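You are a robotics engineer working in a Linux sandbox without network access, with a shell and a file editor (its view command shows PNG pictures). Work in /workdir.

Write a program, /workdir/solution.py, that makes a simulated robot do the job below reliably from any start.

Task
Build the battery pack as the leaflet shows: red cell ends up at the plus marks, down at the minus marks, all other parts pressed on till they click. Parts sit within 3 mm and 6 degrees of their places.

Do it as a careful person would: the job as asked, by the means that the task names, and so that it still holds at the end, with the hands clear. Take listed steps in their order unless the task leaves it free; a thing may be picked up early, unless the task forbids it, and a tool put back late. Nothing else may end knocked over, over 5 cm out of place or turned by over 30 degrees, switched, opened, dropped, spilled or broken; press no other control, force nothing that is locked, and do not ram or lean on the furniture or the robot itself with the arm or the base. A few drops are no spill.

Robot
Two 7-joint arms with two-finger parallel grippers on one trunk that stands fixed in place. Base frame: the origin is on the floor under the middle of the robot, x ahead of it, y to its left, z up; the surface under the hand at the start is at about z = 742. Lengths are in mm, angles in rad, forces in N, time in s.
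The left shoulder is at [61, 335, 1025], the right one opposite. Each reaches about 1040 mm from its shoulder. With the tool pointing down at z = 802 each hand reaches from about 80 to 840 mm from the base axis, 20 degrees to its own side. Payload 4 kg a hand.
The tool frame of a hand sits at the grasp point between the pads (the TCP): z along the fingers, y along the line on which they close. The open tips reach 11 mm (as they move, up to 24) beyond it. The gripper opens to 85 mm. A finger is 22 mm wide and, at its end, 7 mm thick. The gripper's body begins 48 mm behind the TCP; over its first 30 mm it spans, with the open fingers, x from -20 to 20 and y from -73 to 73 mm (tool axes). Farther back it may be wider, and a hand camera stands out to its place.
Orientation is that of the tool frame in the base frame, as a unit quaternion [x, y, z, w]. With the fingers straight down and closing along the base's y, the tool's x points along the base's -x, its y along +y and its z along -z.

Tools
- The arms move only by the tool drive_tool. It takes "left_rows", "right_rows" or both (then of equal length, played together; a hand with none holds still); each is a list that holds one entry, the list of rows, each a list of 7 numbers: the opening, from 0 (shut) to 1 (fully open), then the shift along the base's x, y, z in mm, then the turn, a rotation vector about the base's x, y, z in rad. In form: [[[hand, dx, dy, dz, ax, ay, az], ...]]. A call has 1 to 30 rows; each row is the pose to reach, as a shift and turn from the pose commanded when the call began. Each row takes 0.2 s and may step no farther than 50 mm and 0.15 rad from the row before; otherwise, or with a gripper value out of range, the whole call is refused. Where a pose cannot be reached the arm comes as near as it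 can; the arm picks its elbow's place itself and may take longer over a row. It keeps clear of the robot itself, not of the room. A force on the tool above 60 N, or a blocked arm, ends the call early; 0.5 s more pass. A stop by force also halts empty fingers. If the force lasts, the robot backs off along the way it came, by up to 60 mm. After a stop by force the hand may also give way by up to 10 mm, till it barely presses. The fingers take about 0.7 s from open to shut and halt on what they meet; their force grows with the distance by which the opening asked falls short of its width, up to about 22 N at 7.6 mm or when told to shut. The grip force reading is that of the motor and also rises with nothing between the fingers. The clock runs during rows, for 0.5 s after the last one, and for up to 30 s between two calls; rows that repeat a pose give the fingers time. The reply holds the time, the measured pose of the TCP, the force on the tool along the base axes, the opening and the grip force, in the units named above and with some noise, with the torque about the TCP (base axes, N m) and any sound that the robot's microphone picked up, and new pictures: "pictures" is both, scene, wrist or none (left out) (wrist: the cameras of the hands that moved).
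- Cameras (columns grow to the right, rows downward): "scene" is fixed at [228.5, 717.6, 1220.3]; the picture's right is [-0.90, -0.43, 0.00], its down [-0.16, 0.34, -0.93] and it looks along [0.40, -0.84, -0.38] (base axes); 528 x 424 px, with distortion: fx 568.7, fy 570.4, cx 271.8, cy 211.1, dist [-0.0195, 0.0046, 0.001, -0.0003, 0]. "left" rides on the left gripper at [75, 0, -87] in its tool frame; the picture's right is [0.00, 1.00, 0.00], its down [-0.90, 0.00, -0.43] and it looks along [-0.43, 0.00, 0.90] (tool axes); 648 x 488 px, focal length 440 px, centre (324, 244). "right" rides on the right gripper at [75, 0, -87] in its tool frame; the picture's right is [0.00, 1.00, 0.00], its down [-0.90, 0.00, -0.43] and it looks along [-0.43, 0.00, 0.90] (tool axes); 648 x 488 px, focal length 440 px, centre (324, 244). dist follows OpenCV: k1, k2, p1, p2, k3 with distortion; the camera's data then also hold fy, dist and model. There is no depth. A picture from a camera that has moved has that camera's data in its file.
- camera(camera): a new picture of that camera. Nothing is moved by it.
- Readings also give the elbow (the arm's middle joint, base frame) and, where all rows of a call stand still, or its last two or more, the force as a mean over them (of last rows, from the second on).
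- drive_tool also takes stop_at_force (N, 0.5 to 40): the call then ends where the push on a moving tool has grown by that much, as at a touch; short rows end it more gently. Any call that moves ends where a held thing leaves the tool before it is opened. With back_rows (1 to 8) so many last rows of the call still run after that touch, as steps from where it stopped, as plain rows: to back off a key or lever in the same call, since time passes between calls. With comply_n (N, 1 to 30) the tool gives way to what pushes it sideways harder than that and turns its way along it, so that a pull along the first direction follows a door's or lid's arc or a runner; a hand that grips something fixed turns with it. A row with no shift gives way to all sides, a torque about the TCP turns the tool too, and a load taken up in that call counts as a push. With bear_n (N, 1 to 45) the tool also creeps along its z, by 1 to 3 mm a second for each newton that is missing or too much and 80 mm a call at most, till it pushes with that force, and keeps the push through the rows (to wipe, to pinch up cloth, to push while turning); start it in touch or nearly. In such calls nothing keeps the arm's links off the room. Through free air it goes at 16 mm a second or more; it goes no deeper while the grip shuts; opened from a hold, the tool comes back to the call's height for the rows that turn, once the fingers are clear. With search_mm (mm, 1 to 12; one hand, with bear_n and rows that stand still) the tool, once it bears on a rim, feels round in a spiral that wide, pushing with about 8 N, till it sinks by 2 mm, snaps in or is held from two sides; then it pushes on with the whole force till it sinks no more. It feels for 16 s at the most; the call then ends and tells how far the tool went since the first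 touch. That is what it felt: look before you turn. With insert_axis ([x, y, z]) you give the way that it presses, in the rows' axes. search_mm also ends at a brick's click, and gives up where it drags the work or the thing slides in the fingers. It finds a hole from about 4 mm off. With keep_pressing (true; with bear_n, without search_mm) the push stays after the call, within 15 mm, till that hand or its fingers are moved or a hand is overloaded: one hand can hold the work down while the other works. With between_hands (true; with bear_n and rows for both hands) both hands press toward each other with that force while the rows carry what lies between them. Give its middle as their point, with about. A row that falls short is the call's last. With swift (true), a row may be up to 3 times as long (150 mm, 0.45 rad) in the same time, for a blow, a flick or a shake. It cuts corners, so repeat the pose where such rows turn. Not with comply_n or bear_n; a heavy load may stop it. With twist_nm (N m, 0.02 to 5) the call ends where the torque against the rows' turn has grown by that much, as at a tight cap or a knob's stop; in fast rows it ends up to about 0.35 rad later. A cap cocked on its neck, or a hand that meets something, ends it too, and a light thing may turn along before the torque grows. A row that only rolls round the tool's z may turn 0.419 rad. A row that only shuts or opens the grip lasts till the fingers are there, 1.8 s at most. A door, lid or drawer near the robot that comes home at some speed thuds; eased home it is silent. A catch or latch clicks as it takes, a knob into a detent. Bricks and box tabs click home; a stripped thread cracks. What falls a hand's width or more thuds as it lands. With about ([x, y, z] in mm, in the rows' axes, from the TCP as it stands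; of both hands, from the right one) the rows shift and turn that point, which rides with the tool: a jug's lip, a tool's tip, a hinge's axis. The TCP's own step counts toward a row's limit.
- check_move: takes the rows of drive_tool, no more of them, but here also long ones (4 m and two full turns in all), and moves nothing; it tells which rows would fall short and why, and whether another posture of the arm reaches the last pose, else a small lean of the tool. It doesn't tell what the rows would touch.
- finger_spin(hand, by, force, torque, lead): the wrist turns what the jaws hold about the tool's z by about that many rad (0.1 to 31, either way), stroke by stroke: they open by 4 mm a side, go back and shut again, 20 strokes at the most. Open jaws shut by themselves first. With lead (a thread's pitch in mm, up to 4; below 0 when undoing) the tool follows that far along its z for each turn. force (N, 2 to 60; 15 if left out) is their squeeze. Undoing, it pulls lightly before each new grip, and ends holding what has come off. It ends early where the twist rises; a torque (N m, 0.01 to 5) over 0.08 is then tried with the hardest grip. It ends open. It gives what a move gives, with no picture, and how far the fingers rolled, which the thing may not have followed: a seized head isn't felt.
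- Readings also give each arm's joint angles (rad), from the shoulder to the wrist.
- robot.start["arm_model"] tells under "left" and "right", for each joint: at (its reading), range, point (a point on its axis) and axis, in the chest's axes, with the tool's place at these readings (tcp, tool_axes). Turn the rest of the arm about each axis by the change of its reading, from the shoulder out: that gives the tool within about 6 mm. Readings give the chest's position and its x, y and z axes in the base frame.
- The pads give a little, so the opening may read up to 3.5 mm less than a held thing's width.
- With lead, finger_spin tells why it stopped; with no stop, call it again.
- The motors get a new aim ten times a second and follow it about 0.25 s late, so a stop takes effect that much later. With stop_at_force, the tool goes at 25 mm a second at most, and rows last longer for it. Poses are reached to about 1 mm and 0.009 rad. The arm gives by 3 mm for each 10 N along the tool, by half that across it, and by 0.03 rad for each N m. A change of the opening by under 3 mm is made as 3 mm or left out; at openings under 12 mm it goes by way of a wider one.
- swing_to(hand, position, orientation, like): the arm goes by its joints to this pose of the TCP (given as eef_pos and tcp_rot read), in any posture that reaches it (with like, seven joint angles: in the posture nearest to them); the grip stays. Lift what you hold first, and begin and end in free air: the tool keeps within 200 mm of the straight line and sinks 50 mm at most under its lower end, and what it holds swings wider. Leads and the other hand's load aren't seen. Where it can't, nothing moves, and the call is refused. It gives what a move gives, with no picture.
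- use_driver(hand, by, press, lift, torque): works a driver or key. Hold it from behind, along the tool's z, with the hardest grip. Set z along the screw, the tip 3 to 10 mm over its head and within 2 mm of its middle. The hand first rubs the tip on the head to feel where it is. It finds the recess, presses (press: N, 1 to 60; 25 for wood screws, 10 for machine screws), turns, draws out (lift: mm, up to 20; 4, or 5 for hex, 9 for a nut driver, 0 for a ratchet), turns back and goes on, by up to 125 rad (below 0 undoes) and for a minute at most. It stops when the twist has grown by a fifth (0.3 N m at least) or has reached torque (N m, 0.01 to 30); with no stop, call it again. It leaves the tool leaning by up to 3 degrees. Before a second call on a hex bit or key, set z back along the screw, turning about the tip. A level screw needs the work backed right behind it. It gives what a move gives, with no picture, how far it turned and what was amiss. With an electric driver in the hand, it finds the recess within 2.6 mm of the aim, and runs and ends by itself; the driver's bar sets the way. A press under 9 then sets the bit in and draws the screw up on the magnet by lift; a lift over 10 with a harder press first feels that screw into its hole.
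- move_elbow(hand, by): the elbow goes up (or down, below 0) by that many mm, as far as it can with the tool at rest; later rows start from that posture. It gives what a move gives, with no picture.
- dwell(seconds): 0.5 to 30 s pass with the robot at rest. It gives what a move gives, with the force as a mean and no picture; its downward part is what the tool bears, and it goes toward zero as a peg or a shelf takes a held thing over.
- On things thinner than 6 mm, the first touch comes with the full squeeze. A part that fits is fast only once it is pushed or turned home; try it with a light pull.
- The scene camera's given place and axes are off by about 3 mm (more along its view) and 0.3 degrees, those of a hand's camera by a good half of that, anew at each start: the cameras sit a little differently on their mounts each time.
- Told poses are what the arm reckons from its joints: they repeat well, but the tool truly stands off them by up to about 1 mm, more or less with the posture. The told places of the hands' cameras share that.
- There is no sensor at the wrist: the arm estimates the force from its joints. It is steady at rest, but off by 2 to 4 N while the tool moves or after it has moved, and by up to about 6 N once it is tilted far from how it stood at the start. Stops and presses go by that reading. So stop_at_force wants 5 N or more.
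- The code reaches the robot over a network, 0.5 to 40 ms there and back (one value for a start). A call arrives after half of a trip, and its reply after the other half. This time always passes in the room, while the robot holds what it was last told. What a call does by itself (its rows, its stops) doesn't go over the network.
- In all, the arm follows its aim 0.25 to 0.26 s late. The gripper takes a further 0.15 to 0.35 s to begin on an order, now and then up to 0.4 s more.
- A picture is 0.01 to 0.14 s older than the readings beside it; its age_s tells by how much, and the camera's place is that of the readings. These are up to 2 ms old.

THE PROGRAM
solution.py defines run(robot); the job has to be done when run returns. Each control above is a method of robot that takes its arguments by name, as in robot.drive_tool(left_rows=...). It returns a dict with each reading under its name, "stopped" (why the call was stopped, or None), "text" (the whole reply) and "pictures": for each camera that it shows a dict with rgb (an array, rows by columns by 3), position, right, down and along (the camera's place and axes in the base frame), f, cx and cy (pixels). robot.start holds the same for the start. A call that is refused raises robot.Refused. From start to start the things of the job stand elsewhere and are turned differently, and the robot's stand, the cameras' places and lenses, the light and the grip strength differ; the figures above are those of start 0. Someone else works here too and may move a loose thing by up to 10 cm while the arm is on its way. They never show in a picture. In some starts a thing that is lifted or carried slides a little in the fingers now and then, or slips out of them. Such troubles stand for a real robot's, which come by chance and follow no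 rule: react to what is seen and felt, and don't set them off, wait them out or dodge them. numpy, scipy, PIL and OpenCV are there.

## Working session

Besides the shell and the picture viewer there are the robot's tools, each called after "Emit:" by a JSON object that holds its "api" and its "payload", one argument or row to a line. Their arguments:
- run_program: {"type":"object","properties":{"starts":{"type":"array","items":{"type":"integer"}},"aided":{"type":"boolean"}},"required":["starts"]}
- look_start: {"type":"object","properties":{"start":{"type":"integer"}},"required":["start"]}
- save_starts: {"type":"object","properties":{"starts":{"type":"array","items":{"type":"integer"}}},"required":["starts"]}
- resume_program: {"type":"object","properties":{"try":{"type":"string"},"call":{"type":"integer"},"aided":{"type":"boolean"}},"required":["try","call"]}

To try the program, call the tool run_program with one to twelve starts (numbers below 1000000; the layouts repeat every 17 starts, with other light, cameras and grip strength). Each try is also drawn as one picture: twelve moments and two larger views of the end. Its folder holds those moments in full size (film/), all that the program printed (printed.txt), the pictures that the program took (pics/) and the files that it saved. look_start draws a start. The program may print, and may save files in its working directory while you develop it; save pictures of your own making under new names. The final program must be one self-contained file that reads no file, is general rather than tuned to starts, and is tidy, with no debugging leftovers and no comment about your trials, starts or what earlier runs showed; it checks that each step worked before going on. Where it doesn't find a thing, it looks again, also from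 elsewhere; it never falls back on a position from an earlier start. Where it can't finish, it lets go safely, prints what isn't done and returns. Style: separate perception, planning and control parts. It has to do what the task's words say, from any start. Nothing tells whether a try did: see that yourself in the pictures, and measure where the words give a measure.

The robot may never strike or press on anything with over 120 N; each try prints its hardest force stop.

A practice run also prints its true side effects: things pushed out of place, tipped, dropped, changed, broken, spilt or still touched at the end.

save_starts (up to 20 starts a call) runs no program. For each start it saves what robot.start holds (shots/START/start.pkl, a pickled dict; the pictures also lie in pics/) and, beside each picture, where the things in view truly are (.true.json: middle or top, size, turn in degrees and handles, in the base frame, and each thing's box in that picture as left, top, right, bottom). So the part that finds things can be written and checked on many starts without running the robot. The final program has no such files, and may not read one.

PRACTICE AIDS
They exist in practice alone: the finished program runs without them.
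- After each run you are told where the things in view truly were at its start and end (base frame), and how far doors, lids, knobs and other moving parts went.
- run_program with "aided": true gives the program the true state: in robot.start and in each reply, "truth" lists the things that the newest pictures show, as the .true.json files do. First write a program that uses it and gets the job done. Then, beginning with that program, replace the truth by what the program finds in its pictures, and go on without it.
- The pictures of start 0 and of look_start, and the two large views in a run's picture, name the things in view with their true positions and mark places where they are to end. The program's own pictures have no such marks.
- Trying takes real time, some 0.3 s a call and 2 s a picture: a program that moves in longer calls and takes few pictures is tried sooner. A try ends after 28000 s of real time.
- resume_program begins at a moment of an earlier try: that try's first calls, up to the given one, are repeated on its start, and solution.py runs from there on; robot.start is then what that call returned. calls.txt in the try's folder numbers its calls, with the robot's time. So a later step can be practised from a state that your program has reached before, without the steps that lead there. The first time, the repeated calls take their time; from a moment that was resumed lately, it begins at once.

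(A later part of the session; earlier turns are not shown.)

```bash
cd /workdir && cat src/e_arm.py src/f_plan.py
```

```text
# ======================================================================================
# Planning: postures and ways
# ======================================================================================

def tool_down(position, yaw, pitch=0.0):
    """A tool pose with the fingers down, turned by `yaw` and tipped away from its camera by `pitch`."""
    return shift(*position) @ turn("z", yaw) @ turn("y", 180 - pitch)


def other(hand):
    return HANDS[hand == HANDS[0]]


PARK = {"left": tool_down((270, 340, 1190), 70), "right": tool_down((270, -340, 1190), -70)}
HUB = {"left": tool_down((420, 170, 1050), 70), "right": tool_down((420, -170, 1050), -70)}


class Arm:
    """The kinematics of one arm, in the postures that have the elbow straight up."""

    MARGINS = np.array([(0.3, 0.3, 0.3, 0.27, 0.5, 0.1, 0.2), (-0.3, -0.3, -0.3, -0.08, -0.5, -0.1, -0.2)]).T
    LINK_BALLS = [(1, 3, 0.5, 60), (1, 3, 1.0, 75), (3, 5, 0.33, 55), (3, 5, 0.67, 55), (3, 5, 1.0, 62)]

    def __init__(self, start, hand):
        model = start["arm_model"][hand]
        chest = pose(start["chest position"], np.array(start["chest axes"]).T)
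        self.known = np.array(model["at"])
        self.limits = np.array(model["range"]) + self.MARGINS
        self.points = carry(chest, np.array(model["point"]))
        self.axes = unit(np.array(model["axis"]) @ chest[:3, :3].T)
        self.tool = chest @ pose(model["tcp"], np.array(model["tool_axes"]).T)
        tool, points, axes = (value[0] for value in self.forward(np.zeros((1, 7))))
        self.signs, self.upright = np.sign(axes.sum(axis=1)), tool[:3, :3]
        self.shoulder = np.r_[points[0, :2], points[1, 2]]
        self.offset = points[5, 1] - points[0, 1]
        self.upper, self.fore, self.last = np.diff([*points[[1, 3, 5], 2], tool[2, 3]])
        self.other_arm = Shape([block(-400, 90, -90, 90, -30, 450, ANY)]), pose(PARK[other(hand)][:3, 3])

    def forward(self, joints):
        """Tool poses, and the points and axes of the joints, for a stack of postures."""
        frame = np.tile(np.eye(4), (len(joints), 1, 1))
        points, axes = [], []
        for angles, point, axis in zip((joints - self.known).T, self.points, self.axes):
            points.append(frame[:, :3, :3] @ point + frame[:, :3, 3])
            axes.append(frame[:, :3, :3] @ axis)
            frame = frame @ nudged(np.eye(4), np.outer(angles, np.r_[0, 0, 0, axis]), point)
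        return frame @ self.tool, np.stack(points, axis=1), np.stack(axes, axis=1)

    def solve(self, tools):
        """Postures for a stack of tool poses, and which of them lie well within the limits.
        The wrist is bent backward only where it has to be."""
        x, y, z = (tools[:, :3, 3] - self.last * tools[:, :3, 2] - self.shoulder).T
        out = np.sqrt(np.maximum(x ** 2 + y ** 2 - self.offset ** 2, 1))
        heading = np.arctan2(y, x) - np.arctan2(self.offset, out)
        bend = np.arccos(np.clip((out ** 2 + z ** 2 - self.upper ** 2 - self.fore ** 2)
                                 / (2 * self.upper * self.fore), -1, 1))
        lean = np.arctan2(out, z) - np.arctan2(self.fore * np.sin(bend), self.upper + self.fore * np.cos(bend))
        forearm = Rotation.from_euler("ZY", np.c_[heading, lean + bend]).as_matrix()
        wrist = np.swapaxes(forearm, 1, 2) @ tools[:, :3, :3] @ self.upright.T
        tip = np.arccos(np.clip(wrist[:, 2, 2], -1, 1))
        joints = self.signs * np.c_[heading, lean, np.zeros(len(x)), bend, np.arctan2(wrist[:, 1, 2], wrist[:, 0, 2]),
                                    tip, np.arctan2(wrist[:, 2, 1], -wrist[:, 2, 0])]
        flipped = joints * (1, 1, 1, 1, 1, -1, 1) - math.pi * np.sign(joints) * (0, 0, 0, 0, 1, 0, 1)
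        plain, also = (((q > self.limits[:, 0]) & (q < self.limits[:, 1])).all(axis=1) for q in (joints, flipped))
        return np.where((also & ~plain)[:, None], flipped, joints), (plain | also) & (tip > 0.25)

    def room_left(self, joints, fixtures):
        """For a stack of postures: how far the arm's links keep from the fixtures and from the other, parked arm."""
        points = self.forward(joints)[1]
        middles = np.stack([(1 - share) * points[:, a] + share * points[:, b] for a, b, share, _ in self.LINK_BALLS], 1)
        gaps = [shape.gaps(carry(inverse(frame), middles))[..., shape.bulky].min(axis=-1)
                for shape, frame in [*fixtures, self.other_arm]]
        return (np.min(gaps, axis=0) - [ball[3] for ball in self.LINK_BALLS]).min(axis=1)


def studs(solids, spacing):
    """The corners of some solids, and points spread over their edges and faces."""
    points = []
    for solid in solids:
        for start, end in solid.corners[solid.edges[:, :2]]:
            points.append(np.linspace(start, end, 2 + int(np.linalg.norm(end - start) / spacing)))
    points = np.vstack(points + [solid.surface(spacing)[0] for solid in solids])
    first = np.unique(np.round(points / spacing), axis=0, return_index=True)[1]
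    return np.vstack([points[first]] + [solid.corners for solid in solids if len(solid.corners) < 20])


@lru_cache(maxsize=64)
def hand_points(width, opening):
    """Points on the fingers and on the rest of a hand that closes from `opening` to `width`."""
    solids = gripper_shape(opening).solids
    fingertips, linkage, body = solids[:4], solids[4:-5], solids[-5:]
    return (studs(fingertips + pad_solids(width), 4.5), np.vstack([studs(linkage, 9.0), studs(body, 18.0)]))


class Relief:
    """Height maps of some bodies, grown sideways by several radii.
    What is above them can always leave straight up."""

    def __init__(self, bodies, low, high, step, radii):
        self.low, self.step = np.array(low[:2], float), step
        self.heights = np.zeros(np.ceil((high[:2] - self.low) / step).astype(int), np.float32)
        for shape, frame in bodies:
            for solid in shape.solids:
                if not solid.is_print:
                    self.add(solid.placed(frame))
        discs = [np.hypot(*np.mgrid[-int(r):int(r) + 1, -int(r):int(r) + 1]) <= r for r in np.divide(radii, step)]
        self.maps = np.stack([cv2.dilate(self.heights, disc.astype(np.uint8)).ravel() for disc in discs], axis=-1)

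    def add(self, solid):
        corners = (solid.corners[:, :2] - self.low) / self.step
        (x0, y0), (x1, y1) = np.clip([corners.min(axis=0), corners.max(axis=0) + 2], 0, self.heights.shape).astype(int)
        if x1 > x0 and y1 > y0:
            mask = np.zeros((x1 - x0, y1 - y0), np.uint8)
            cv2.fillConvexPoly(mask, cv2.convexHull(((corners - (x0, y0))[:, ::-1] * 16).astype(np.int32)), 1, shift=4)
            roofs = solid.normals[solid.normals[:, 2] > 0.05]
            places = (np.argwhere(mask) + (x0, y0)) * self.step + self.low
            top = (((solid.corners @ roofs.T).max(axis=0) - places @ roofs[:, :2].T) / roofs[:, 2]).min(axis=1)
            window = self.heights[x0:x1, y0:y1]
            window[mask > 0] = np.maximum(window[mask > 0], np.minimum(top, solid.corners[:, 2].max()))

    def cells(self, points):
        index = np.clip((points[..., :2] - self.low) / self.step + 0.5, 0, np.array(self.heights.shape) - 1)
        return index[..., 0].astype(np.int32) * self.heights.shape[1] + index[..., 1].astype(np.int32)

    def grade(self, frames, points, headroom):
        """For points in each of a stack of frames: how many of the maps they all clear."""
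        places = carry(frames.astype(np.float32), points.astype(np.float32))
        return (places[..., 2:] - headroom > self.maps[self.cells(places)]).all(axis=1).sum(axis=1)


class Router:
    """Finds ways in joint space on which an arm, its hand and its load keep clear of everything."""

    RADII = (4, 8, 16, 28)
    TOLL = np.array([1000.0, 3.0, 0.8, 0.2, 0.0])       # for each step, by the grade of its clearance
    STEP = 0.04

    def __init__(self, arm, scene, opening, load):
        room = scene.room
        self.arm, self.fixtures = arm, room.fixtures
        self.relief = Relief([room.ground, *scene.obstacles()], room.low - 200, room.high + 400, 4.0, self.RADII)
        self.points = np.vstack([*hand_points(opening, opening), *load])

    def toll(self, start, end):
        count = math.ceil(abs(end - start).max() / self.STEP) + 2
        joints = np.linspace(start, end, count)[1:-1]
        grades = self.relief.grade(self.arm.forward(joints)[0], self.points, headroom=14.0)
        grades[self.arm.room_left(joints, self.fixtures) < 5] = 0
        return 0.7 + abs(end - start).max() + self.TOLL[grades].sum()

    def route(self, start, end, hub):
        """The postures to pass, the last being `end`; none if there is no free way."""
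        if self.toll(start, end) < 1.5 + abs(end - start).max():
            return [end]
        raised = [posture + lift * np.array([0, -1, 0, 0, 0, 0.5, 0])
                  for posture in (start, end) for lift in (0.12, 0.3)]
        nodes = [start, end, *raised]
        for arm, wrist in itertools.product(((raised[0] + raised[2]) / 2, hub), (start, end)):
            nodes.append(np.r_[arm[:6], wrist[6]])
        tolls = np.zeros((len(nodes), len(nodes)))
        for first, second in itertools.combinations(range(len(nodes)), 2):
            tolls[first, second] = self.toll(nodes[first], nodes[second])
        totals, before = dijkstra(tolls, directed=False, indices=1, return_predecessors=True)
        if totals[0] >= self.TOLL[0]:
            return []
        way = [before[0]]
        while way[-1] != 1:
            way.append(before[way[-1]])
        return [nodes[index] for index in way]


# ======================================================================================
# Planning: grips, and the moves that bring a part to its seat
# ======================================================================================

@dataclass(eq=False)
class Seat:
    """A part's place in the pack."""
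    label: str
    kind: Kind
    frame: np.ndarray       # in the base's frame
    entry: float            # how high over its place the part first meets what takes it
    catch: float            # how high over it a well aimed part may stop under a light push
    button: tuple = None    # the point on which the part is pressed till it clicks
    dodge: float = 0.0      # the hand comes down this far back along its axis, to pass an overhang
    peek: float = 0.0       # the part is held this far aside for a look, as it would hide the base


SEATS = [*(Seat("a cell with its red end up", KINDS["cell"], shift(x, 0, 39.5), 16, 9) for x in SOCKET_X[::2]),
         *(Seat("a cell with its red end down", KINDS["cell"], shift(x, 0, 39.5) @ OVERTURNED, 16, 9)
           for x in SOCKET_X[1::2]),
         Seat("the holder", KINDS["holder"], shift(0, 0, 66), 17, 6, (13, 0, 18), peek=35.0),
         *(Seat("a link", KINDS["link"], shift(x, 0, 74), 10, 6, (0, 0, 23)) for x in SOCKET_X[1::2] + 13),
         Seat("the cap", KINDS["cap"], shift(SOCKET_X[0], 0, 74), 10, 6, (0, 0, 29)),
         Seat("the module", KINDS["module"], shift(158, 0, 11), 7, 9, (0, 0, 20)),
         Seat("the fuse", KINDS["fuse"], shift(-150, 0, 8), 9, 9, (0, 0, 32), dodge=22.0)]


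@dataclass(eq=False)
class Grip:
    """One way to hold a part."""
    tool: np.ndarray        # in the part's frame
    width: float
    cost: float
    firm: bool              # the pads lie flat on the part, so that it can be fitted with this grip


def grips(axis, width, anchor, reach, tilts=range(-165, 181, 15), turns=(0,), rolls=(0,), asides=(0,), cost=0.0):
    """Grips that close along an axis of the part, tilted about it, with the pads' corners `reach` beyond a point.
    A roll sets the pads askew, for a part that lies far off; they are set aside for one that is hemmed in."""
    closing = {"x": turn("z", 90), "y": np.eye(4), "z": turn("y", 90) @ turn("z", 90)}[axis]
    for tilt, half_turn, roll, aside in itertools.product(tilts, turns, rolls, asides):
        slant = math.radians(abs((tilt + 45) % 90 - 45))
        depth = (reach - 8 * math.sin(slant)) / math.cos(slant)
        tool = (shift(*anchor) @ closing @ turn("x", roll) @ turn("y", 180 + tilt) @ turn("z", half_turn)
                @ shift(aside, 0, depth - tip_reach(width)))
        yield Grip(tool, width, cost + abs(roll) / 4 + 4.0 * bool(aside), not roll and not aside)


PRESS_GAP = 2.5     # a press is planned to this far over its point
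BOTH_WAYS, ASKEW, SQUARE = (0, 180), (-15, 15), (-90, 0, 90, 180)
FROM_ABOVE, FROM_ASIDE = range(-45, 46, 15), [*range(-135, -44, 15), *range(45, 136, 15)]
GRIPS = {
    "cell": [*grips("y", 21, (0, 0, 18), 7, range(-90, 91, 15)),
             *grips("y", 21, (0, 0, -18), 7, range(90, 271, 15)),
             *grips("y", 21, (0, 0, 0), 6, FROM_ASIDE, cost=0.5),
             *grips("y", 21, (0, 0, 0), 3, (-90, 90), asides=(-30, -10, 10, 30), cost=1.0),
             *grips("z", 70, (0, 0, 0), 6, (0,), BOTH_WAYS, asides=(-7, 0, 7), cost=4.0)],
    "holder": [grip for x in (0, -40, 40, -75, 75) for rolls, reach in (((0,), 5.5), (ASKEW, -1))
               for grip in grips("y", 31, (x, 0, 9), reach, FROM_ABOVE, BOTH_WAYS, rolls, cost=abs(x) / 20)],
    "link": [*grips("y", 22.6, (0, 0, 16), 3.5), *grips("x", 50, (0, 0, 16), 3.5, cost=1.0),
             *grips("y", 22.6, (0, 0, 16), 3.5, FROM_ABOVE, rolls=ASKEW),
             *grips("y", 22.6, (0, 0, 16), 3.5, (0, 180), asides=(-19, 19)),
             *grips("x", 50, (0, 0, 16), 3.5, SQUARE, asides=(-7, 7), cost=1.0),
             *grips("z", 23, (0, 0, 11.5), 5, (-90, 90), BOTH_WAYS, asides=(-13, 13), cost=1.0)],
    "cap": [*grips("y", 24, (0, 0, 16), 3.5), *grips("y", 24, (0, 0, 16), 3.5, SQUARE, asides=(-6, 6)),
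            *grips("z", 29, (0, 0, 14.5), 6, (0,), BOTH_WAYS, asides=(-5, 5), cost=1.0)],
    "module": [*grips("x", 30, (0, 0, 14), 3.5, turns=BOTH_WAYS), *grips("y", 50, (0, 0, 14), 3.5, turns=BOTH_WAYS),
               *grips("x", 30, (0, 0, 14), 3.5, FROM_ABOVE, BOTH_WAYS, ASKEW),
               *grips("x", 30, (0, 0, 14), 3.5, (0, 180), BOTH_WAYS, asides=(-19, 19)),
               *grips("y", 50, (0, 0, 14), 3.5, SQUARE, BOTH_WAYS, asides=(-8, 8))],
    "fuse": [*grips("x", 28.8, (0, 0, 10), 2.0, (-60, -52, -45, -38, -30, 30, 38, 45, 52, 60)),
             *grips("x", 28.8, (0, 0, 17), 2.0, cost=1.5), *grips("z", 32, (0, 0, 16), 2.0, cost=5.0),
             *grips("x", 28.8, (0, 0, 20), 2.0, (-90, 90), asides=(-10, 10), cost=1.0)],
    "press": [Grip(shift(z=PRESS_GAP) @ turn("y", 180 + tilt) @ shift(8 * np.sign(tilt), 0, -tip_reach(0)),
                   0, abs(tilt) / 5, True) for tilt in range(-30, 31, 10)],
    "look": [Grip(turn("z", yaw) @ shift(-45 - 2.4 * pitch, 0, 100 - pitch) @ turn("y", 180 - pitch), 71, 0.0, False)
             for yaw in range(0, 360, 30) for pitch in (-25, 0, 20)]}
TWINS = {name: np.array([turn("z", 360 * index / count) for index in range(count)]) for name, count in
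         {"cell": 24, "cap": 24, "link": 2, "fuse": 2, "holder": 1, "module": 1, "press": 24, "look": 1}.items()}
LIFT = 90.0         # a hand comes down to a part, and leaves, by this much
HOPELESS = 1000.0   # the cost of a way that does not lead to the seat


@dataclass
class Hold:
    """How a hand takes or leaves a part at one place."""
    hand: str
    grip: Grip
    frame: np.ndarray       # of the part
    opening: float

    @property
    def tool(self):
        return self.frame @ self.grip.tool


@dataclass
class Move:
    """One carry of a part, and what it and the carries after it cost."""
    take: Hold
    leave: Hold
    seats: bool             # it ends on the base and not on the table
    cost: float


class Place:
    """A pose of a part, with the cost of holding it there for each hand and grip."""

    MARGINS = (7.0, 3.0)        # between the open pads and the part
    FINGER_TOLL = np.array([np.inf, 5.0, 2.0, 0.6, 0.0, 0.0])       # by the grade of their clearance
    BODY_TOLL = np.array([np.inf, 12.0, 5.0, 2.0, 0.6, 0.0])
    STEEPEST = 62.0

    def __init__(self, planner, name, frame, relief, dodge=0.0):
        self.grips, twins, margins = GRIPS[name], TWINS[name], self.MARGINS[dodge > 0:]
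        if len(twins) > 2 and abs(frame[2, 2]) < 0.99:
            frame = frame @ turn("z", math.degrees(math.atan2(frame[2, 1], frame[2, 0])))
        self.frames = frame @ twins
        tools = self.frames @ np.array([grip.tool for grip in self.grips])[:, None]
        tools[..., :2, 3] -= dodge * tools[..., :2, 2]
        pitch = np.degrees(np.arccos(np.clip(-tools[..., 2, 2], -1, 1)))
        costs = np.full((len(HANDS), *pitch.shape), np.inf)
        steep = pitch < self.STEEPEST
        for index, hand in enumerate(HANDS):
            costs[index, steep] = planner.posture_cost(hand, tools[steep]) + (pitch[steep] / 20) ** 2
        widths = np.array([grip.width for grip in self.grips])
        crowding = np.full((len(margins), *pitch.shape), np.inf)
        for width, (index, margin) in itertools.product(set(widths), enumerate(margins)):
            some = np.isfinite(costs).any(axis=0) & (widths == width)[:, None]
            fingers, body = hand_points(width, width + 2 * margin)
            crowding[index, some] = 0.8 * index + np.maximum(self.FINGER_TOLL[relief.grade(tools[some], fingers, 1.5)],
                                                             self.BODY_TOLL[relief.grade(tools[some], body, 4.0)])
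        costs += crowding.min(axis=0) + np.array([grip.cost for grip in self.grips])[:, None]
        for hold in planner.setbacks:
            if hold.grip in self.grips and np.linalg.norm((hold.frame - frame)[:3, 3]) < 25:
                costs[HANDS.index(hold.hand)] += 8 * (np.linalg.norm(
                    tools[..., :3, :3] - hold.tool[:3, :3], axis=(-2, -1)) < 0.5)
        self.openings = widths[:, None] + 2 * np.array(margins)[crowding.argmin(axis=0)]
        self.twins, self.costs = costs.argmin(axis=2), costs.min(axis=2).ravel()

    def hold(self, choice):
        hand, grip = divmod(choice, len(self.grips))
        twin = self.twins[hand, grip]
        return Hold(HANDS[hand], self.grips[grip], self.frames[twin], self.openings[grip, twin])


class Planner:
    """Chooses hands, grips and, where one carry will not do, places to set a part down in between."""

    REGRASP = 12.0      # the cost of setting a part down and taking it anew

    def __init__(self, arms, scene, joints):
        self.arms, self.scene, self.joints = arms, scene, joints
        self.setbacks = []      # the holds that have failed at the present seat
        self.random = np.random.default_rng(0)

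    def posture_cost(self, hand, tools):
        """The cost of coming down to each of some tool poses; infinite where the arm can't."""
        arm = self.arms[hand]
        (low, reached), (high, also) = arm.solve(tools), arm.solve(shift(z=LIFT) @ tools)
        good = reached & also & (abs(high - low).max(axis=1) < 0.8)
        costs = np.full(len(tools), np.inf)
        room = np.minimum(*(arm.room_left(joints[good], self.scene.room.fixtures) for joints in (low, high)))
        costs[good] = (np.where(room > 8, 2 * ramp(room, 40, 8), np.inf) + 2 * ramp(high[good, 3], 0.7, 0.3)
                       + ramp(abs(low[good, 4]), 1.2, 2.2) + 3 * (low[good, 5] < 0) + 0.15 * abs(low[good, 6] - self.joints(hand)[6]))
        return costs

    def relief(self, middle, *but):
        return Relief([self.scene.room.ground, *self.scene.obstacles(*but)], middle - 280, middle + 280, 1.0,
                      (1.5, 3, 5, 8, 12))

    def place(self, thing, frame, dodge=0.0):
        return Place(self, thing.kind.name, frame, self.relief(frame[:3, 3], thing), dodge)

    def spots(self, thing):
        """Free places on the table on which a part may be set down."""
        room, kind = self.scene.room, thing.kind
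        relief = Relief(self.scene.obstacles(thing), GRID[0, 0], GRID[-1, -1] + 1, GRID_STEP, [0])
        free = GRID_STEP * cv2.distanceTransform(
            ((relief.heights == 0) & room.holds(GRID, 30)).astype(np.uint8), cv2.DIST_L2, 3)
        worth = np.minimum(free, 110) - 0.12 * np.hypot(GRID[..., 0] - 480, GRID[..., 1])
        worth[(GRID[..., 0] < 320) | (abs(GRID[..., 0] - room.mat_low[0]) < 30) | (GRID[..., 1] > room.mat_high[1] - 30)] = -np.inf
        for _ in range(4):
            spot = GRID.reshape(-1, 3)[worth.argmax()]
            worth[np.linalg.norm(GRID - spot, axis=-1) < 110] = -np.inf
            near = self.relief(spot, thing)
            for rest in map(kind.resting, kind.rests[:kind.steady]):
                round_top = len(TWINS[kind.name]) > 2 and abs(rest[2, 2]) > 0.9
                x, y, _ = carry(rest, kind.shape.centre[None])[0]
                for yaw in range(0, 360, 360 if round_top else 30):
                    frame = pose(spot + room.floor(spot) * UP) @ turn("z", yaw) @ shift(-x, -y) @ rest
                    if free.ravel()[relief.cells(carry(frame, kind.shape.skin[0]))].min() > 15:
                        yield Place(self, kind.name, frame, near)

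    def seat_place(self, thing, seat):
        """A seat asks for a firm grip, and more of its pose than a place on the table does."""
        place = self.place(thing, self.scene.base.frame @ seat.frame, seat.dodge)
        place.costs = np.where([grip.firm for grip in place.grips] * len(HANDS), 2 * place.costs, np.inf)
        return place

    def direct(self, start, goal):
        choice = (start.costs + goal.costs).argmin()
        return Move(start.hold(choice), goal.hold(choice), True, (start.costs + goal.costs)[choice])

    def roundabout(self, thing, start, goal):
        """The first carry of the cheapest way that leads over the table."""
        spots = list(self.spots(thing))
        if not spots:
            raise Trouble("there is no free place on the table")
        costs = np.array([spot.costs for spot in spots])
        onward = (costs + goal.costs).min(axis=1)
        for _ in range(2):
            onward = np.minimum(onward, (costs + (costs + onward[:, None]).min(axis=0)).min(axis=1) + self.REGRASP)
        totals = start.costs + costs + np.minimum(onward, HOPELESS)[:, None] + self.REGRASP
        spot, choice = np.unravel_index(totals.argmin(), totals.shape)
        return Move(start.hold(choice), spots[spot].hold(choice), False, totals[spot, choice])

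    def choose(self, seat):
        """The part that is easiest to bring to a seat, or one that is in the way on the base, and its next carry."""
        things = self.scene.known(seat.kind.name)
        things = [thing for thing in things if self.scene.over_base(carry(thing.frame, thing.kind.shape.corners))] or things
        goal = self.seat_place(things[0], seat)
        if not np.isfinite(goal.costs).any():
            raise Trouble("no hand can get at its place")
        starts = [self.place(thing, thing.frame) for thing in things]
        moves = [self.direct(start, goal) for start in starts]
        if min(move.cost for move in moves) > 2 * self.REGRASP:
            moves = [min(move, self.roundabout(thing, start, goal), key=lambda way: way.cost)
                     for move, thing, start in zip(moves, things, starts)]
        return min(zip(things, moves), key=lambda pair: pair[1].cost)

    def aside(self, load):
        """Where to set down what a hand holds."""
        choice = HANDS.index(load.hand) * len(GRIPS[load.thing.kind.name]) + GRIPS[load.thing.kind.name].index(load.grip)
        spot = min(self.spots(load.thing), key=lambda place: place.costs[choice], default=None)
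        if spot is None or spot.costs[choice] > HOPELESS:
            raise Trouble("there is no free place on the table")
        return spot.hold(choice)

    def options(self, name, frame, busy, *but):
        """The ways to press on or look at a point, cheapest first. A hand that is at work is preferred."""
        place = Place(self, name, frame, self.relief(frame[:3, 3], *but))
        costs = place.costs + np.repeat([2.0 * (hand not in busy) for hand in HANDS], len(place.grips))
        return [place.hold(choice) for choice in np.argsort(costs) if np.isfinite(costs[choice])]

    def pressing(self, thing, frame, busy):
        holds = self.options("press", frame, busy, thing)
        if not holds:
            raise Trouble(f"no hand can get at the {thing.kind.name}")
        return holds[0]

    def dragging(self, thing):
        """A press on top of a part, and the level direction in which the part has most room to go."""
        skin, relief = carry(thing.frame, thing.kind.shape.skin[0]), self.relief(thing.middle, thing)
        top = skin[(skin[:, 2] - 0.2 * np.linalg.norm(skin - thing.middle, axis=1)).argmax()]
        ways = np.array([turn("z", angle)[:3, 0] for angle in range(0, 360, 15)])
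        upper = skin[skin[:, 2] > skin[:, 2].min() + 4]
        room = sum(relief.grade(np.array([pose(reach * way) for way in ways]), upper, 0) for reach in (4, 12, 25, 45))
        slimness = 1 - np.ptp(skin @ ways.T, axis=0) / (2 * thing.kind.shape.radius)
        return self.pressing(thing, pose(top), HANDS), ways[(room + 4 * slimness + self.random.random(len(ways))).argmax()]

    def viewpoints(self, point):
        """Hands and tool poses for a few views of a place on the table, from different sides."""
        holds = self.options("look", shift(*point[:2], TABLE_Z), HANDS)
        for _ in range(4):
            if holds:
                yield holds[0].hand, shift(z=LIFT) @ holds[0].tool
                holds = [hold for hold in holds if np.linalg.norm((hold.tool - holds[0].tool) @ (75, 0, -87, 1)) > 120]
```

```bash
cd /workdir && cat src/g_rig.py; sed -n 1,215p src/h_build.py
```

```text
# ======================================================================================
# Control: the robot's basic moves
# ======================================================================================

class Rig:
    """The robot, moved by absolute poses."""

    def __init__(self, robot):
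        self.robot, self.reading = robot, dict(robot.start)
        self.aim = {hand: self.tool(hand) for hand in HANDS}
        self.opening = {hand: 1.0 for hand in HANDS}
        self.clicks = 0

    def tool(self, hand):
        return pose(self.reading[hand + "_eef_pos"],
                    Rotation.from_quat(self.reading[hand + "_tcp_rot"]).as_matrix())

    def joints(self, hand):
        return np.array(self.reading[hand + "_joint angles"])

    def width(self, hand):
        return self.reading[hand + "_width"]

    def force(self, hand):
        return np.array(self.reading[hand + "_contact_force"])

    def call(self, control, **arguments):
        """Returns why the call was stopped, or None."""
        try:
            reply = control(**arguments)
        except self.robot.Refused as refusal:
            raise Trouble(f"the robot refused a move: {refusal}") from None
        self.reading.update(reply)
        self.clicks += bool(re.search("heard.*(snap|click)", reply["text"]))
        LOG('   ', control.__name__, reply['time_s'], reply['stopped'] or '', [l for l in reply['text'].split('\n') if ':' not in l or not l.startswith(('left', 'right', 'chest', 'time', 'stopped'))])
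        return reply["stopped"]

    def drive(self, hand, *goals, width=None, step=45.0, **options):
        """Goes through some poses by straight lines. Returns why it stopped, or None."""
        if width is not None:
            self.opening[hand] = 0.0 if width <= 0 else min((width + 1.2) / 88, 1.0)
        start, rows = self.aim[hand], [np.zeros(6)]
        for goal in goals or [start]:
            way = np.r_[(goal - start)[:3, 3], rotation_between(start, goal)]
            count = max(np.linalg.norm((way - rows[-1])[:3]) / step, np.linalg.norm((way - rows[-1])[3:]) / 0.1, 1)
            rows.extend(np.linspace(rows[-1], way, math.ceil(count) + 1)[1:])
        stopped = self.call(self.robot.drive_tool, **options,
                            **{hand + "_rows": [[[self.opening[hand], *row.tolist()] for row in rows[1:]]]})
        if not stopped:
            self.aim[hand] = goal
        elif "on the row's line" in stopped:
            along = unit((rows[-1] - rows[-2])[:3])
            self.aim[hand] = shift(*along * (along @ (self.tool(hand) - goal)[:3, 3])) @ goal
        else:
            self.aim[hand] = self.tool(hand)
        return stopped

    def swing(self, hand, goal, joints):
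        """Goes by the joints to a pose. Returns why it stopped, or None."""
        stopped = self.call(self.robot.swing_to, hand=hand, position=goal[:3, 3].tolist(), like=joints.tolist(),
                            orientation=Rotation.from_matrix(goal[:3, :3]).as_quat().tolist())
        self.aim[hand] = self.tool(hand) if stopped else goal
        return stopped

    def shot(self, hand):
        reply = self.robot.camera(camera=hand)
        picture = reply["pictures"][hand]
        self.last_shot, self.last_hand, self.truth = (picture, self.tool(hand), self.width(hand)), hand, reply.get('truth')  # DEV
        self.truths = getattr(self, 'truths', []) + [self.truth]  # DEV
        return Shot(picture, self.tool(hand), self.width(hand))


# ======================================================================================
# Control: the job
# ======================================================================================

SURVEY = [("left", tool_down((480, 170, 1080), 40)), ("left", tool_down((630, 70, 1070), 35)),
          ("left", tool_down((400, -20, 1080), 90)), ("right", tool_down((400, -80, 1080), -90)),
          ("right", tool_down((500, -250, 1080), -80)), ("right", tool_down((670, -290, 1070), -40)),
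          ("right", tool_down((610, -70, 1070), -25))]
WIDE_OPEN = 86.0
TOUCH = 8.0         # the force that ends a move where nothing should be in the way
DOWN = 4.5          # a part that is felt to stand higher than this over its place is not home
DRAG = 22.0         # how far a fingertip draws a part that can't be gripped
ATTEMPTS = 20       # carries and fresh starts for one seat


@dataclass
class Load:
    """A part in a hand."""
    thing: Thing
    hand: str
    grip: Grip
    frame: np.ndarray       # in the tool's frame, as last seen
    taken: np.ndarray       # the same, as it was taken or has slid since


class Builder:
    """Looks, plans and moves, one part after the other."""

    def __init__(self, robot):
        self.rig = Rig(robot)
        self.arms = {hand: Arm(robot.start, hand) for hand in HANDS}
        self.cameras = {hand: HandCamera() for hand in HANDS}
        self.scene = self.planner = self.load = None
        self.away = set(HANDS)      # the hands that are not parked
        self.tours = 0
        self.bumped = False         # a hand has met something that the scene does not know of

    # ---- moving ------------------------------------------------------------------

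    def posture(self, hand, tool):
        return self.arms[hand].solve(tool[None])[0][0]

    def move(self, hand, *goals, **options):
        """A straight move that should meet nothing."""
        self.check(self.rig.drive(hand, *goals, **options))

    def check(self, stopped=None):
        load = self.load
        if load and (self.rig.width(load.hand) < 4 or "left the tool" in (stopped or "")):
            self.unload().lose()
            raise Trouble(f"the {load.thing.kind.name} slipped out of the hand")
        if stopped:
            self.bumped = True
            raise Trouble(stopped)

    def unload(self):
        """Hands the load back to the scene, at the pose in which it was held."""
        load, self.load = self.load, None
        load.thing.frame = self.rig.tool(load.hand) @ load.frame
        self.scene.things.append(load.thing)
        return load.thing

    def holds(self, hand):
        return self.load is not None and self.load.hand == hand

    def swing(self, hand, tool):
        """Goes to a pose in free air on a way that keeps clear of everything known."""
        way = [self.posture(hand, tool)]
        if self.scene:
            load = [carry(self.load.frame, studs(self.load.thing.kind.shape.solids, 9.0))] if self.holds(hand) else []
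            router = Router(self.arms[hand], self.scene, round(self.rig.width(hand)), load)
            way = router.route(self.rig.joints(hand), way[0], self.posture(hand, HUB[hand]))
        if not way:
            self.move(hand, shift(z=40.0 * (self.rig.aim[hand][2, 3] < HUB[hand][2, 3])) @ self.rig.aim[hand])
            raise Trouble("the arm has no free way")
        for joints in way[:-1]:
            self.hop(hand, joints)
        self.hop(hand, way[-1], tool)

    def hop(self, hand, joints, tool=None, splits=3):
        """One swing to a posture; two shorter ones where the robot refuses it."""
        try:
            stopped = self.rig.swing(hand, self.arms[hand].forward(joints[None])[0][0] if tool is None else tool, joints)
        except Trouble:
            LOG('REFUSED', self.rig.joints(hand), joints.round(2))
            if not splits:
                raise
            self.hop(hand, (self.rig.joints(hand) + joints) / 2, None, splits - 1)
            return self.hop(hand, joints, tool, splits - 1)
        self.check(stopped)

    def park(self, hand):
        if hand in self.away:
            self.swing(hand, PARK[hand])
            self.away.discard(hand)

    def travel(self, hand, tool):
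        """Brings a hand to a pose over the table, with the other one out of its way."""
        self.park(other(hand))
        self.away.add(hand)
        self.swing(hand, tool)

    @contextmanager
    def visit(self, hold, hover, dodge=0.0):
        """Brings a hand over a place for some work down there, and up again however that ends."""
        hand, load = hold.hand, self.load
        try:
            self.travel(hand, hover)
        except Trouble:
            self.planner.setbacks += [hold] * (self.load is load)
            raise
        try:
            yield
        finally:
            back = self.rig.aim[hand] @ shift(z=-dodge)
            top = shift(z=max((hover - back)[2, 3], 0)) @ back
            stopped = self.rig.drive(hand, back, top, step=20)
            if stopped:
                self.rig.drive(hand, top, step=20)
            self.check(stopped)

    # ---- looking -----------------------------------------------------------------

    def look(self, hand):
        view = self.cameras[hand].view(self.rig.shot(hand))
        KEEP(self, view)
        return view

    def looks(self, viewpoints):
        """Yields the views from those of some hands and tool poses that can be reached."""
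        for hand, tool in viewpoints:
            with suppress(Trouble):
                self.travel(hand, tool)
                if not self.holds(hand) and self.rig.width(hand) < WIDE_OPEN - 5:
                    self.move(hand, width=WIDE_OPEN)
                view = self.look(hand)
                if self.holds(hand):
                    view.hidden |= view.cover(self.load.thing.kind.shape, view.tool @ self.load.frame, grow=6)
                yield view

    def survey(self):
        """The first look at the table."""
        start = self.rig.robot.start
        shots = [(hand, Shot(start["pictures"][hand], self.rig.tool(hand), self.rig.width(hand))) for hand in HANDS]
        for hand, tool in SURVEY:
            self.travel(hand, tool)
            shots.append((hand, self.rig.shot(hand)))
        __import__('pickle').dump([dict(hand=h, pic=s.picture, tool=s.tool, width=s.width, truth=t) for (h, s), t in zip(shots, [start.get('truth')] * 2 + self.rig.truths)], open('survey.pkl', 'wb'))  # DEV
        for hand in HANDS:
            self.cameras[hand].calibrate([shot for owner, shot in shots if owner == hand])
        views = [self.cameras[hand].view(shot) for hand, shot in shots]
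        self.scene = Scene(views)
        self.scene.search(views, self.scene.things)
        self.planner = Planner(self.arms, self.scene, self.rig.joints)
        if any(thing.frame is None for thing in self.scene.things):
            self.tour()

    def tour(self):
        """Looks over the whole table again, each time from other places."""
        self.tours, self.bumped = self.tours + 1, False
        lower, roll = shift(z=-25 * (self.tours % 3)), turn("z", 12 * (self.tours % 4) - 18)
        if views := list(self.looks((hand, lower @ tool @ roll) for hand, tool in SURVEY)):
            self.scene.review(views)

    def look_round(self, thing):
        """Looks for a lost thing near where it was, from more and more sides, and then everywhere."""
        point, views = np.r_[thing.last_seen[:2, 3], TABLE_Z], []
        for view in self.looks(self.planner.viewpoints(point)):
            views.append(view)
            if len(views) > 1:
                self.scene.review(views, point)
            if thing.frame is not None:
                return
        self.tour()
        thing.last_seen = None

    def find(self, *names):
        """Looks for all that was lost, and makes sure that a thing of each of some kinds is known."""
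        for thing in self.scene.missing():
            if thing.frame is None:
                self.look_round(thing)
        if self.bumped or not all(map(self.scene.known, names)):
            self.tour()
        for name in names:
            if not self.scene.known(name):
                raise Trouble(f"the {name} is not to be found")

    def watch_load(self, *anchors):
        """Sees anew, in one picture, how the load sits in the hand and where some things are."""
        load = self.load
        view = self.look(load.hand)
        load.frame = self.scene.in_hand(load.thing.kind, load.taken, view, load.grip.firm)
        if spread(load.thing.kind.shape, load.frame, load.taken) > 4.5:
            load.taken = load.frame
        for thing in anchors:
            if not self.scene.track(thing, [view], [(load.thing.kind.shape, view.tool @ load.frame)]):
                raise Trouble(f"the {thing.kind.name} is not where it was")

    # ---- handling ----------------------------------------------------------------

    def sight(self, thing, hand):
        """Takes a close look at a thing that the hand is about to touch."""
        before = thing.frame
        if not self.scene.track(thing, [self.look(hand)]) or spread(thing.kind.shape, thing.frame, before) > 6:
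            raise Trouble(f"the {thing.kind.name} is not where it was")

    def take(self, thing, hold):
        hand = hold.hand
        with self.visit(hold, shift(z=LIFT) @ hold.tool):
            self.move(hand, width=hold.opening)
            thing.frame = hold.frame
            self.sight(thing, hand)
            tool = thing.frame @ hold.grip.tool
```

```bash
cd /workdir && sed -n 215,430p src/h_build.py
```

```text
            tool = thing.frame @ hold.grip.tool
            thing.lose()
            if not self.rig.drive(hand, shift(z=LIFT - 25) @ tool, tool, stop_at_force=TOUCH):
                self.rig.drive(hand, width=0)
            LOG('grip', self.rig.width(hand), 'servo', (self.rig.tool(hand) - tool)[:3, 3].round(1), self.rig.force(hand))
            if abs(self.rig.width(hand) - hold.grip.width) > 4:
                self.rig.drive(hand, width=hold.opening)
                self.planner.setbacks.append(hold)
                raise Trouble(f"the fingers missed the {thing.kind.name}")
            error = (inverse(self.rig.tool(hand)) @ tool)[:3, 3] * (1, 0, 1)
            frame = shift(*error) @ inverse(hold.grip.tool)
            self.scene.things.remove(thing)
            self.load = Load(thing, hand, hold.grip, frame, frame)

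    def tool_for(self, frame, height=0.0):
        """The tool pose that has the load at a height over a pose."""
        return shift(z=height) @ frame @ inverse(self.load.frame)

    def offset(self, frame):
        """How far the load is from a pose."""
        return (self.rig.tool(self.load.hand) @ self.load.frame - frame)[:3, 3]

    def lower(self, frame, height, force, step):
        """Lowers the load to a height over a pose, or till it bears with a force. Returns whether it bore."""
        stopped = self.rig.drive(self.load.hand, self.tool_for(frame, height), step=step, stop_at_force=force)
        self.check()
        return bool(stopped)

    def release(self, opening):
        hand = self.load.hand
        self.unload()
        self.rig.drive(hand, width=opening)

    def set_down(self, hold):
        thing = self.load.thing
        with self.visit(hold, self.tool_for(hold.frame, LIFT)):
            self.watch_load()
            self.move(hold.hand, self.tool_for(hold.frame, LIFT - 20))
            if not self.lower(hold.frame, 8, TOUCH, 45):
                self.lower(hold.frame, -12, 5, 1.0)
            LOG('set down', self.offset(hold.frame).round(1), self.rig.force(hold.hand))
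            if self.offset(hold.frame)[2] > 15:
                self.planner.setbacks.append(hold)
                self.bumped = True
                raise Trouble(f"something lies where the {thing.kind.name} was to go")
            self.release(hold.opening)
        self.scene.settle(thing)

    def line_up(self, goal, height):
        """Holds the load over a pose. Returns the pose to aim at, which makes up for the arm's lag."""
        hand = self.load.hand
        for _ in range(3):
            lag = ((self.rig.aim[hand] - self.rig.tool(hand)) @ self.load.frame)[:2, 3]
            aim = shift(*np.clip(lag, -1, 1)) @ goal
            self.move(hand, self.tool_for(aim, height), step=12)
            LOG('lag', lag.round(1), 'now', self.offset(goal).round(1))
            if np.linalg.norm(self.offset(goal)[:2]) < 1.0:
                break
        return aim

    def push_home(self, hand, depth, force):
        """Pushes down with up to a force, and eases off again. As the arm gives outward, the push leans inward."""
        rig, start, travel = self.rig, self.rig.aim[hand], depth + 0.6 * force
        way = 0.2 * unit((self.arms[hand].shoulder - start[:3, 3]) * (1, 1, 0)) - UP
        if not rig.drive(hand, shift(*travel * way) @ start, step=max(1.3, travel / 27), stop_at_force=force):
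            LOG('no stop', rig.force(hand), (rig.tool(hand) - rig.aim[hand])[:3, 3].round(1))
            rig.drive(hand, shift(*(start - rig.tool(hand))[2, 3] * way) @ start)

    def try_in(self, seat, goal):
        """Lowers the load into its seat and, once it has caught there, pushes it on. Returns whether it is down."""
        clicks = self.rig.clicks
        bore = self.lower(self.line_up(goal, seat.entry + 4), -14, 14, 1.3)
        caught = bore and self.offset(goal)[2] < seat.catch
        LOG('ended', self.offset(goal).round(1), self.rig.force(self.load.hand), 'clicks', self.rig.clicks)
        if caught and seat.button and self.rig.clicks == clicks:
            self.push_home(self.load.hand, max(self.offset(goal)[2], 0), 30)
            caught = self.offset(goal)[2] < DOWN
            LOG('pushed', self.offset(goal).round(1), self.rig.force(self.load.hand), 'clicks', self.rig.clicks)
        return caught or self.rig.clicks > clicks

    def insert(self, seat, hold):
        """Puts the load into its seat. It is aimed from pictures, and felt for along the line they show worst."""
        hand, base, shape = hold.hand, self.scene.base, seat.kind.shape
        place, hover = inverse(base.frame) @ hold.frame, seat.entry + 8
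        dodge, across = shift(*-seat.dodge * hold.tool[:3, 2] * (1, 1, 0)), hold.frame[:3, 1]
        peek = shift(*seat.peek * across * np.sign(across @ (self.arms[hand].shoulder - hold.frame[:3, 3])))
        with self.visit(hold, peek @ dodge @ self.tool_for(hold.frame, LIFT), seat.dodge):
            self.watch_load(base)
            if spread(shape, self.load.frame, inverse(hold.grip.tool)) > 8 + 0.1 * shape.radius:
                raise Trouble(f"the {seat.kind.name} has slid too far in the fingers")
            high, low = (peek @ self.tool_for(base.frame @ place, height) for height in (LIFT - 3, hover))
            self.move(hand, dodge @ high, dodge @ low, low, stop_at_force=TOUCH)
            for aside in (0, 2, -2, 4, -4):
                self.watch_load(base)
                goal = shift(*aside * np.cross(hold.tool[:3, 1], UP)) @ base.frame @ place
                if seat.peek:
                    self.move(hand, self.tool_for(goal, hover), step=12)
                if self.try_in(seat, goal):
                    return self.release(hold.opening)
                self.move(hand, self.tool_for(goal, hover), peek @ self.tool_for(goal, hover), step=12)
            self.planner.setbacks.append(hold)
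            raise Trouble(f"{seat.label} would not go in")

    def touch(self, hand, tool, clearance):
        """Brings the fingertips down till they bear; the last of the way, they go slowly."""
        self.move(hand, shift(z=LIFT - 25) @ tool, shift(z=clearance) @ tool, stop_at_force=TOUCH)
        self.rig.drive(hand, shift(z=-12) @ tool, step=1.3, stop_at_force=TOUCH)

    def press(self, thing, seat):
        """Presses on a part with the shut fingertips, harder than any catch needs. Returns whether it is down."""
        base, clicks = self.scene.base, self.rig.clicks
        hold = self.planner.pressing(thing, base.frame @ seat.frame @ shift(*seat.button), self.away)
        hand, place = hold.hand, inverse(base.frame) @ hold.tool
        self.move(hand, width=0)
        with self.visit(hold, shift(z=LIFT) @ hold.tool):
            self.sight(base, hand)
            tool = base.frame @ place
            self.touch(hand, tool, seat.entry + 5)
            self.push_home(hand, seat.catch, 36)
            height = (self.rig.tool(hand) - tool)[2, 3] + PRESS_GAP
            LOG('pressed', (self.rig.tool(hand) - tool)[:3, 3].round(1) + (0, 0, 2.5), self.rig.force(hand), 'clicks', self.rig.clicks)
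        self.move(hand, width=WIDE_OPEN)
        return self.rig.clicks > clicks or abs(height) < DOWN

    def dislodge(self, thing):
        """Draws a part that no grip fits toward the open, with the shut fingertips on its top."""
        try:
            hold, way = self.planner.dragging(thing)
            LOG('DRAG', hold.hand, hold.frame[:3, 3].round(), way.round(2))
            self.move(hold.hand, width=0)
            with self.visit(hold, shift(z=LIFT) @ hold.tool):
                self.sight(thing, hold.hand)
                self.touch(hold.hand, hold.tool, 5)
                start = shift(z=-1.5) @ self.rig.aim[hold.hand]
                self.rig.drive(hold.hand, start, shift(*DRAG * way) @ start, step=4, stop_at_force=25)
        finally:
            thing.lose()

    # ---- the steps of the leaflet ------------------------------------------------

    def attempt(self, seat):
        """One go at a seat. Returns the part once it is home, and None if it has only come nearer to that."""
        scene, clicks = self.scene, self.rig.clicks
        self.find("base")
        if self.load:
            self.set_down(self.planner.aside(self.load))
        self.find("base", seat.kind.name)
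        thing = scene.occupant(seat)
        if thing and (not seat.button or self.press(thing, seat)):
            return thing
        thing, move = self.planner.choose(seat)
        LOG('PLAN', seat.label, thing.middle.round(), move.take.hand, 'seats' if move.seats else 'table', round(move.cost, 1), GRIPS[seat.kind.name].index(move.take.grip))
        if move.cost > HOPELESS:
            return self.dislodge(thing)
        self.take(thing, move.take)
        if not move.seats:
            return self.set_down(move.leave)
        self.insert(seat, move.leave)
        down = not seat.button or self.rig.clicks > clicks or self.press(thing, seat)
        seen = scene.confirm(thing, seat, [self.look(*self.away)])
        if (down and seen) or (seat.button and self.rig.clicks > clicks):
            return thing
        thing.lose()
        raise Trouble("it does not go home")

    def fill(self, seat):
        """Works at one seat till its part is home, and starts afresh after whatever goes wrong."""
        self.planner.setbacks.clear()
        trouble = None
        for _ in range(ATTEMPTS):
            try:
                if thing := self.attempt(seat):
                    return self.scene.join(thing, seat)
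            except Trouble as cause:
                LOG('TROUBLE', cause)
                trouble = cause
        raise Trouble(f"{seat.label} could not be fitted: {trouble}")

    def build(self):
        self.survey()
        for seat in SEATS:
            if seat not in self.scene.seated:
                self.fill(seat)

    def finish(self):
        """Lets go of what is still held, and clears the hands away."""
        with suppress(Trouble):
            if self.load:
                self.set_down(self.planner.aside(self.load))
        with suppress(Trouble):
            if self.load:
                hand, top = self.load.hand, self.rig.aim[self.load.hand]
                self.rig.drive(hand, shift(z=TABLE_Z - top[2, 3]) @ top, stop_at_force=5)
                self.release(self.load.grip.width + 14)
                self.rig.drive(hand, top, step=20)
        for hand in HANDS:
            with suppress(Trouble):
                self.park(hand)


def run(robot):
    builder = Builder(robot)
    try:
        builder.build()
        print("The battery pack is built.")
    except Trouble as trouble:
        seated = builder.scene.seated if builder.scene else ()
        print(f"Stopped: {trouble}. Not fitted: {', '.join(seat.label for seat in SEATS if seat not in seated)}.")
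    finally:
        builder.finish()
```

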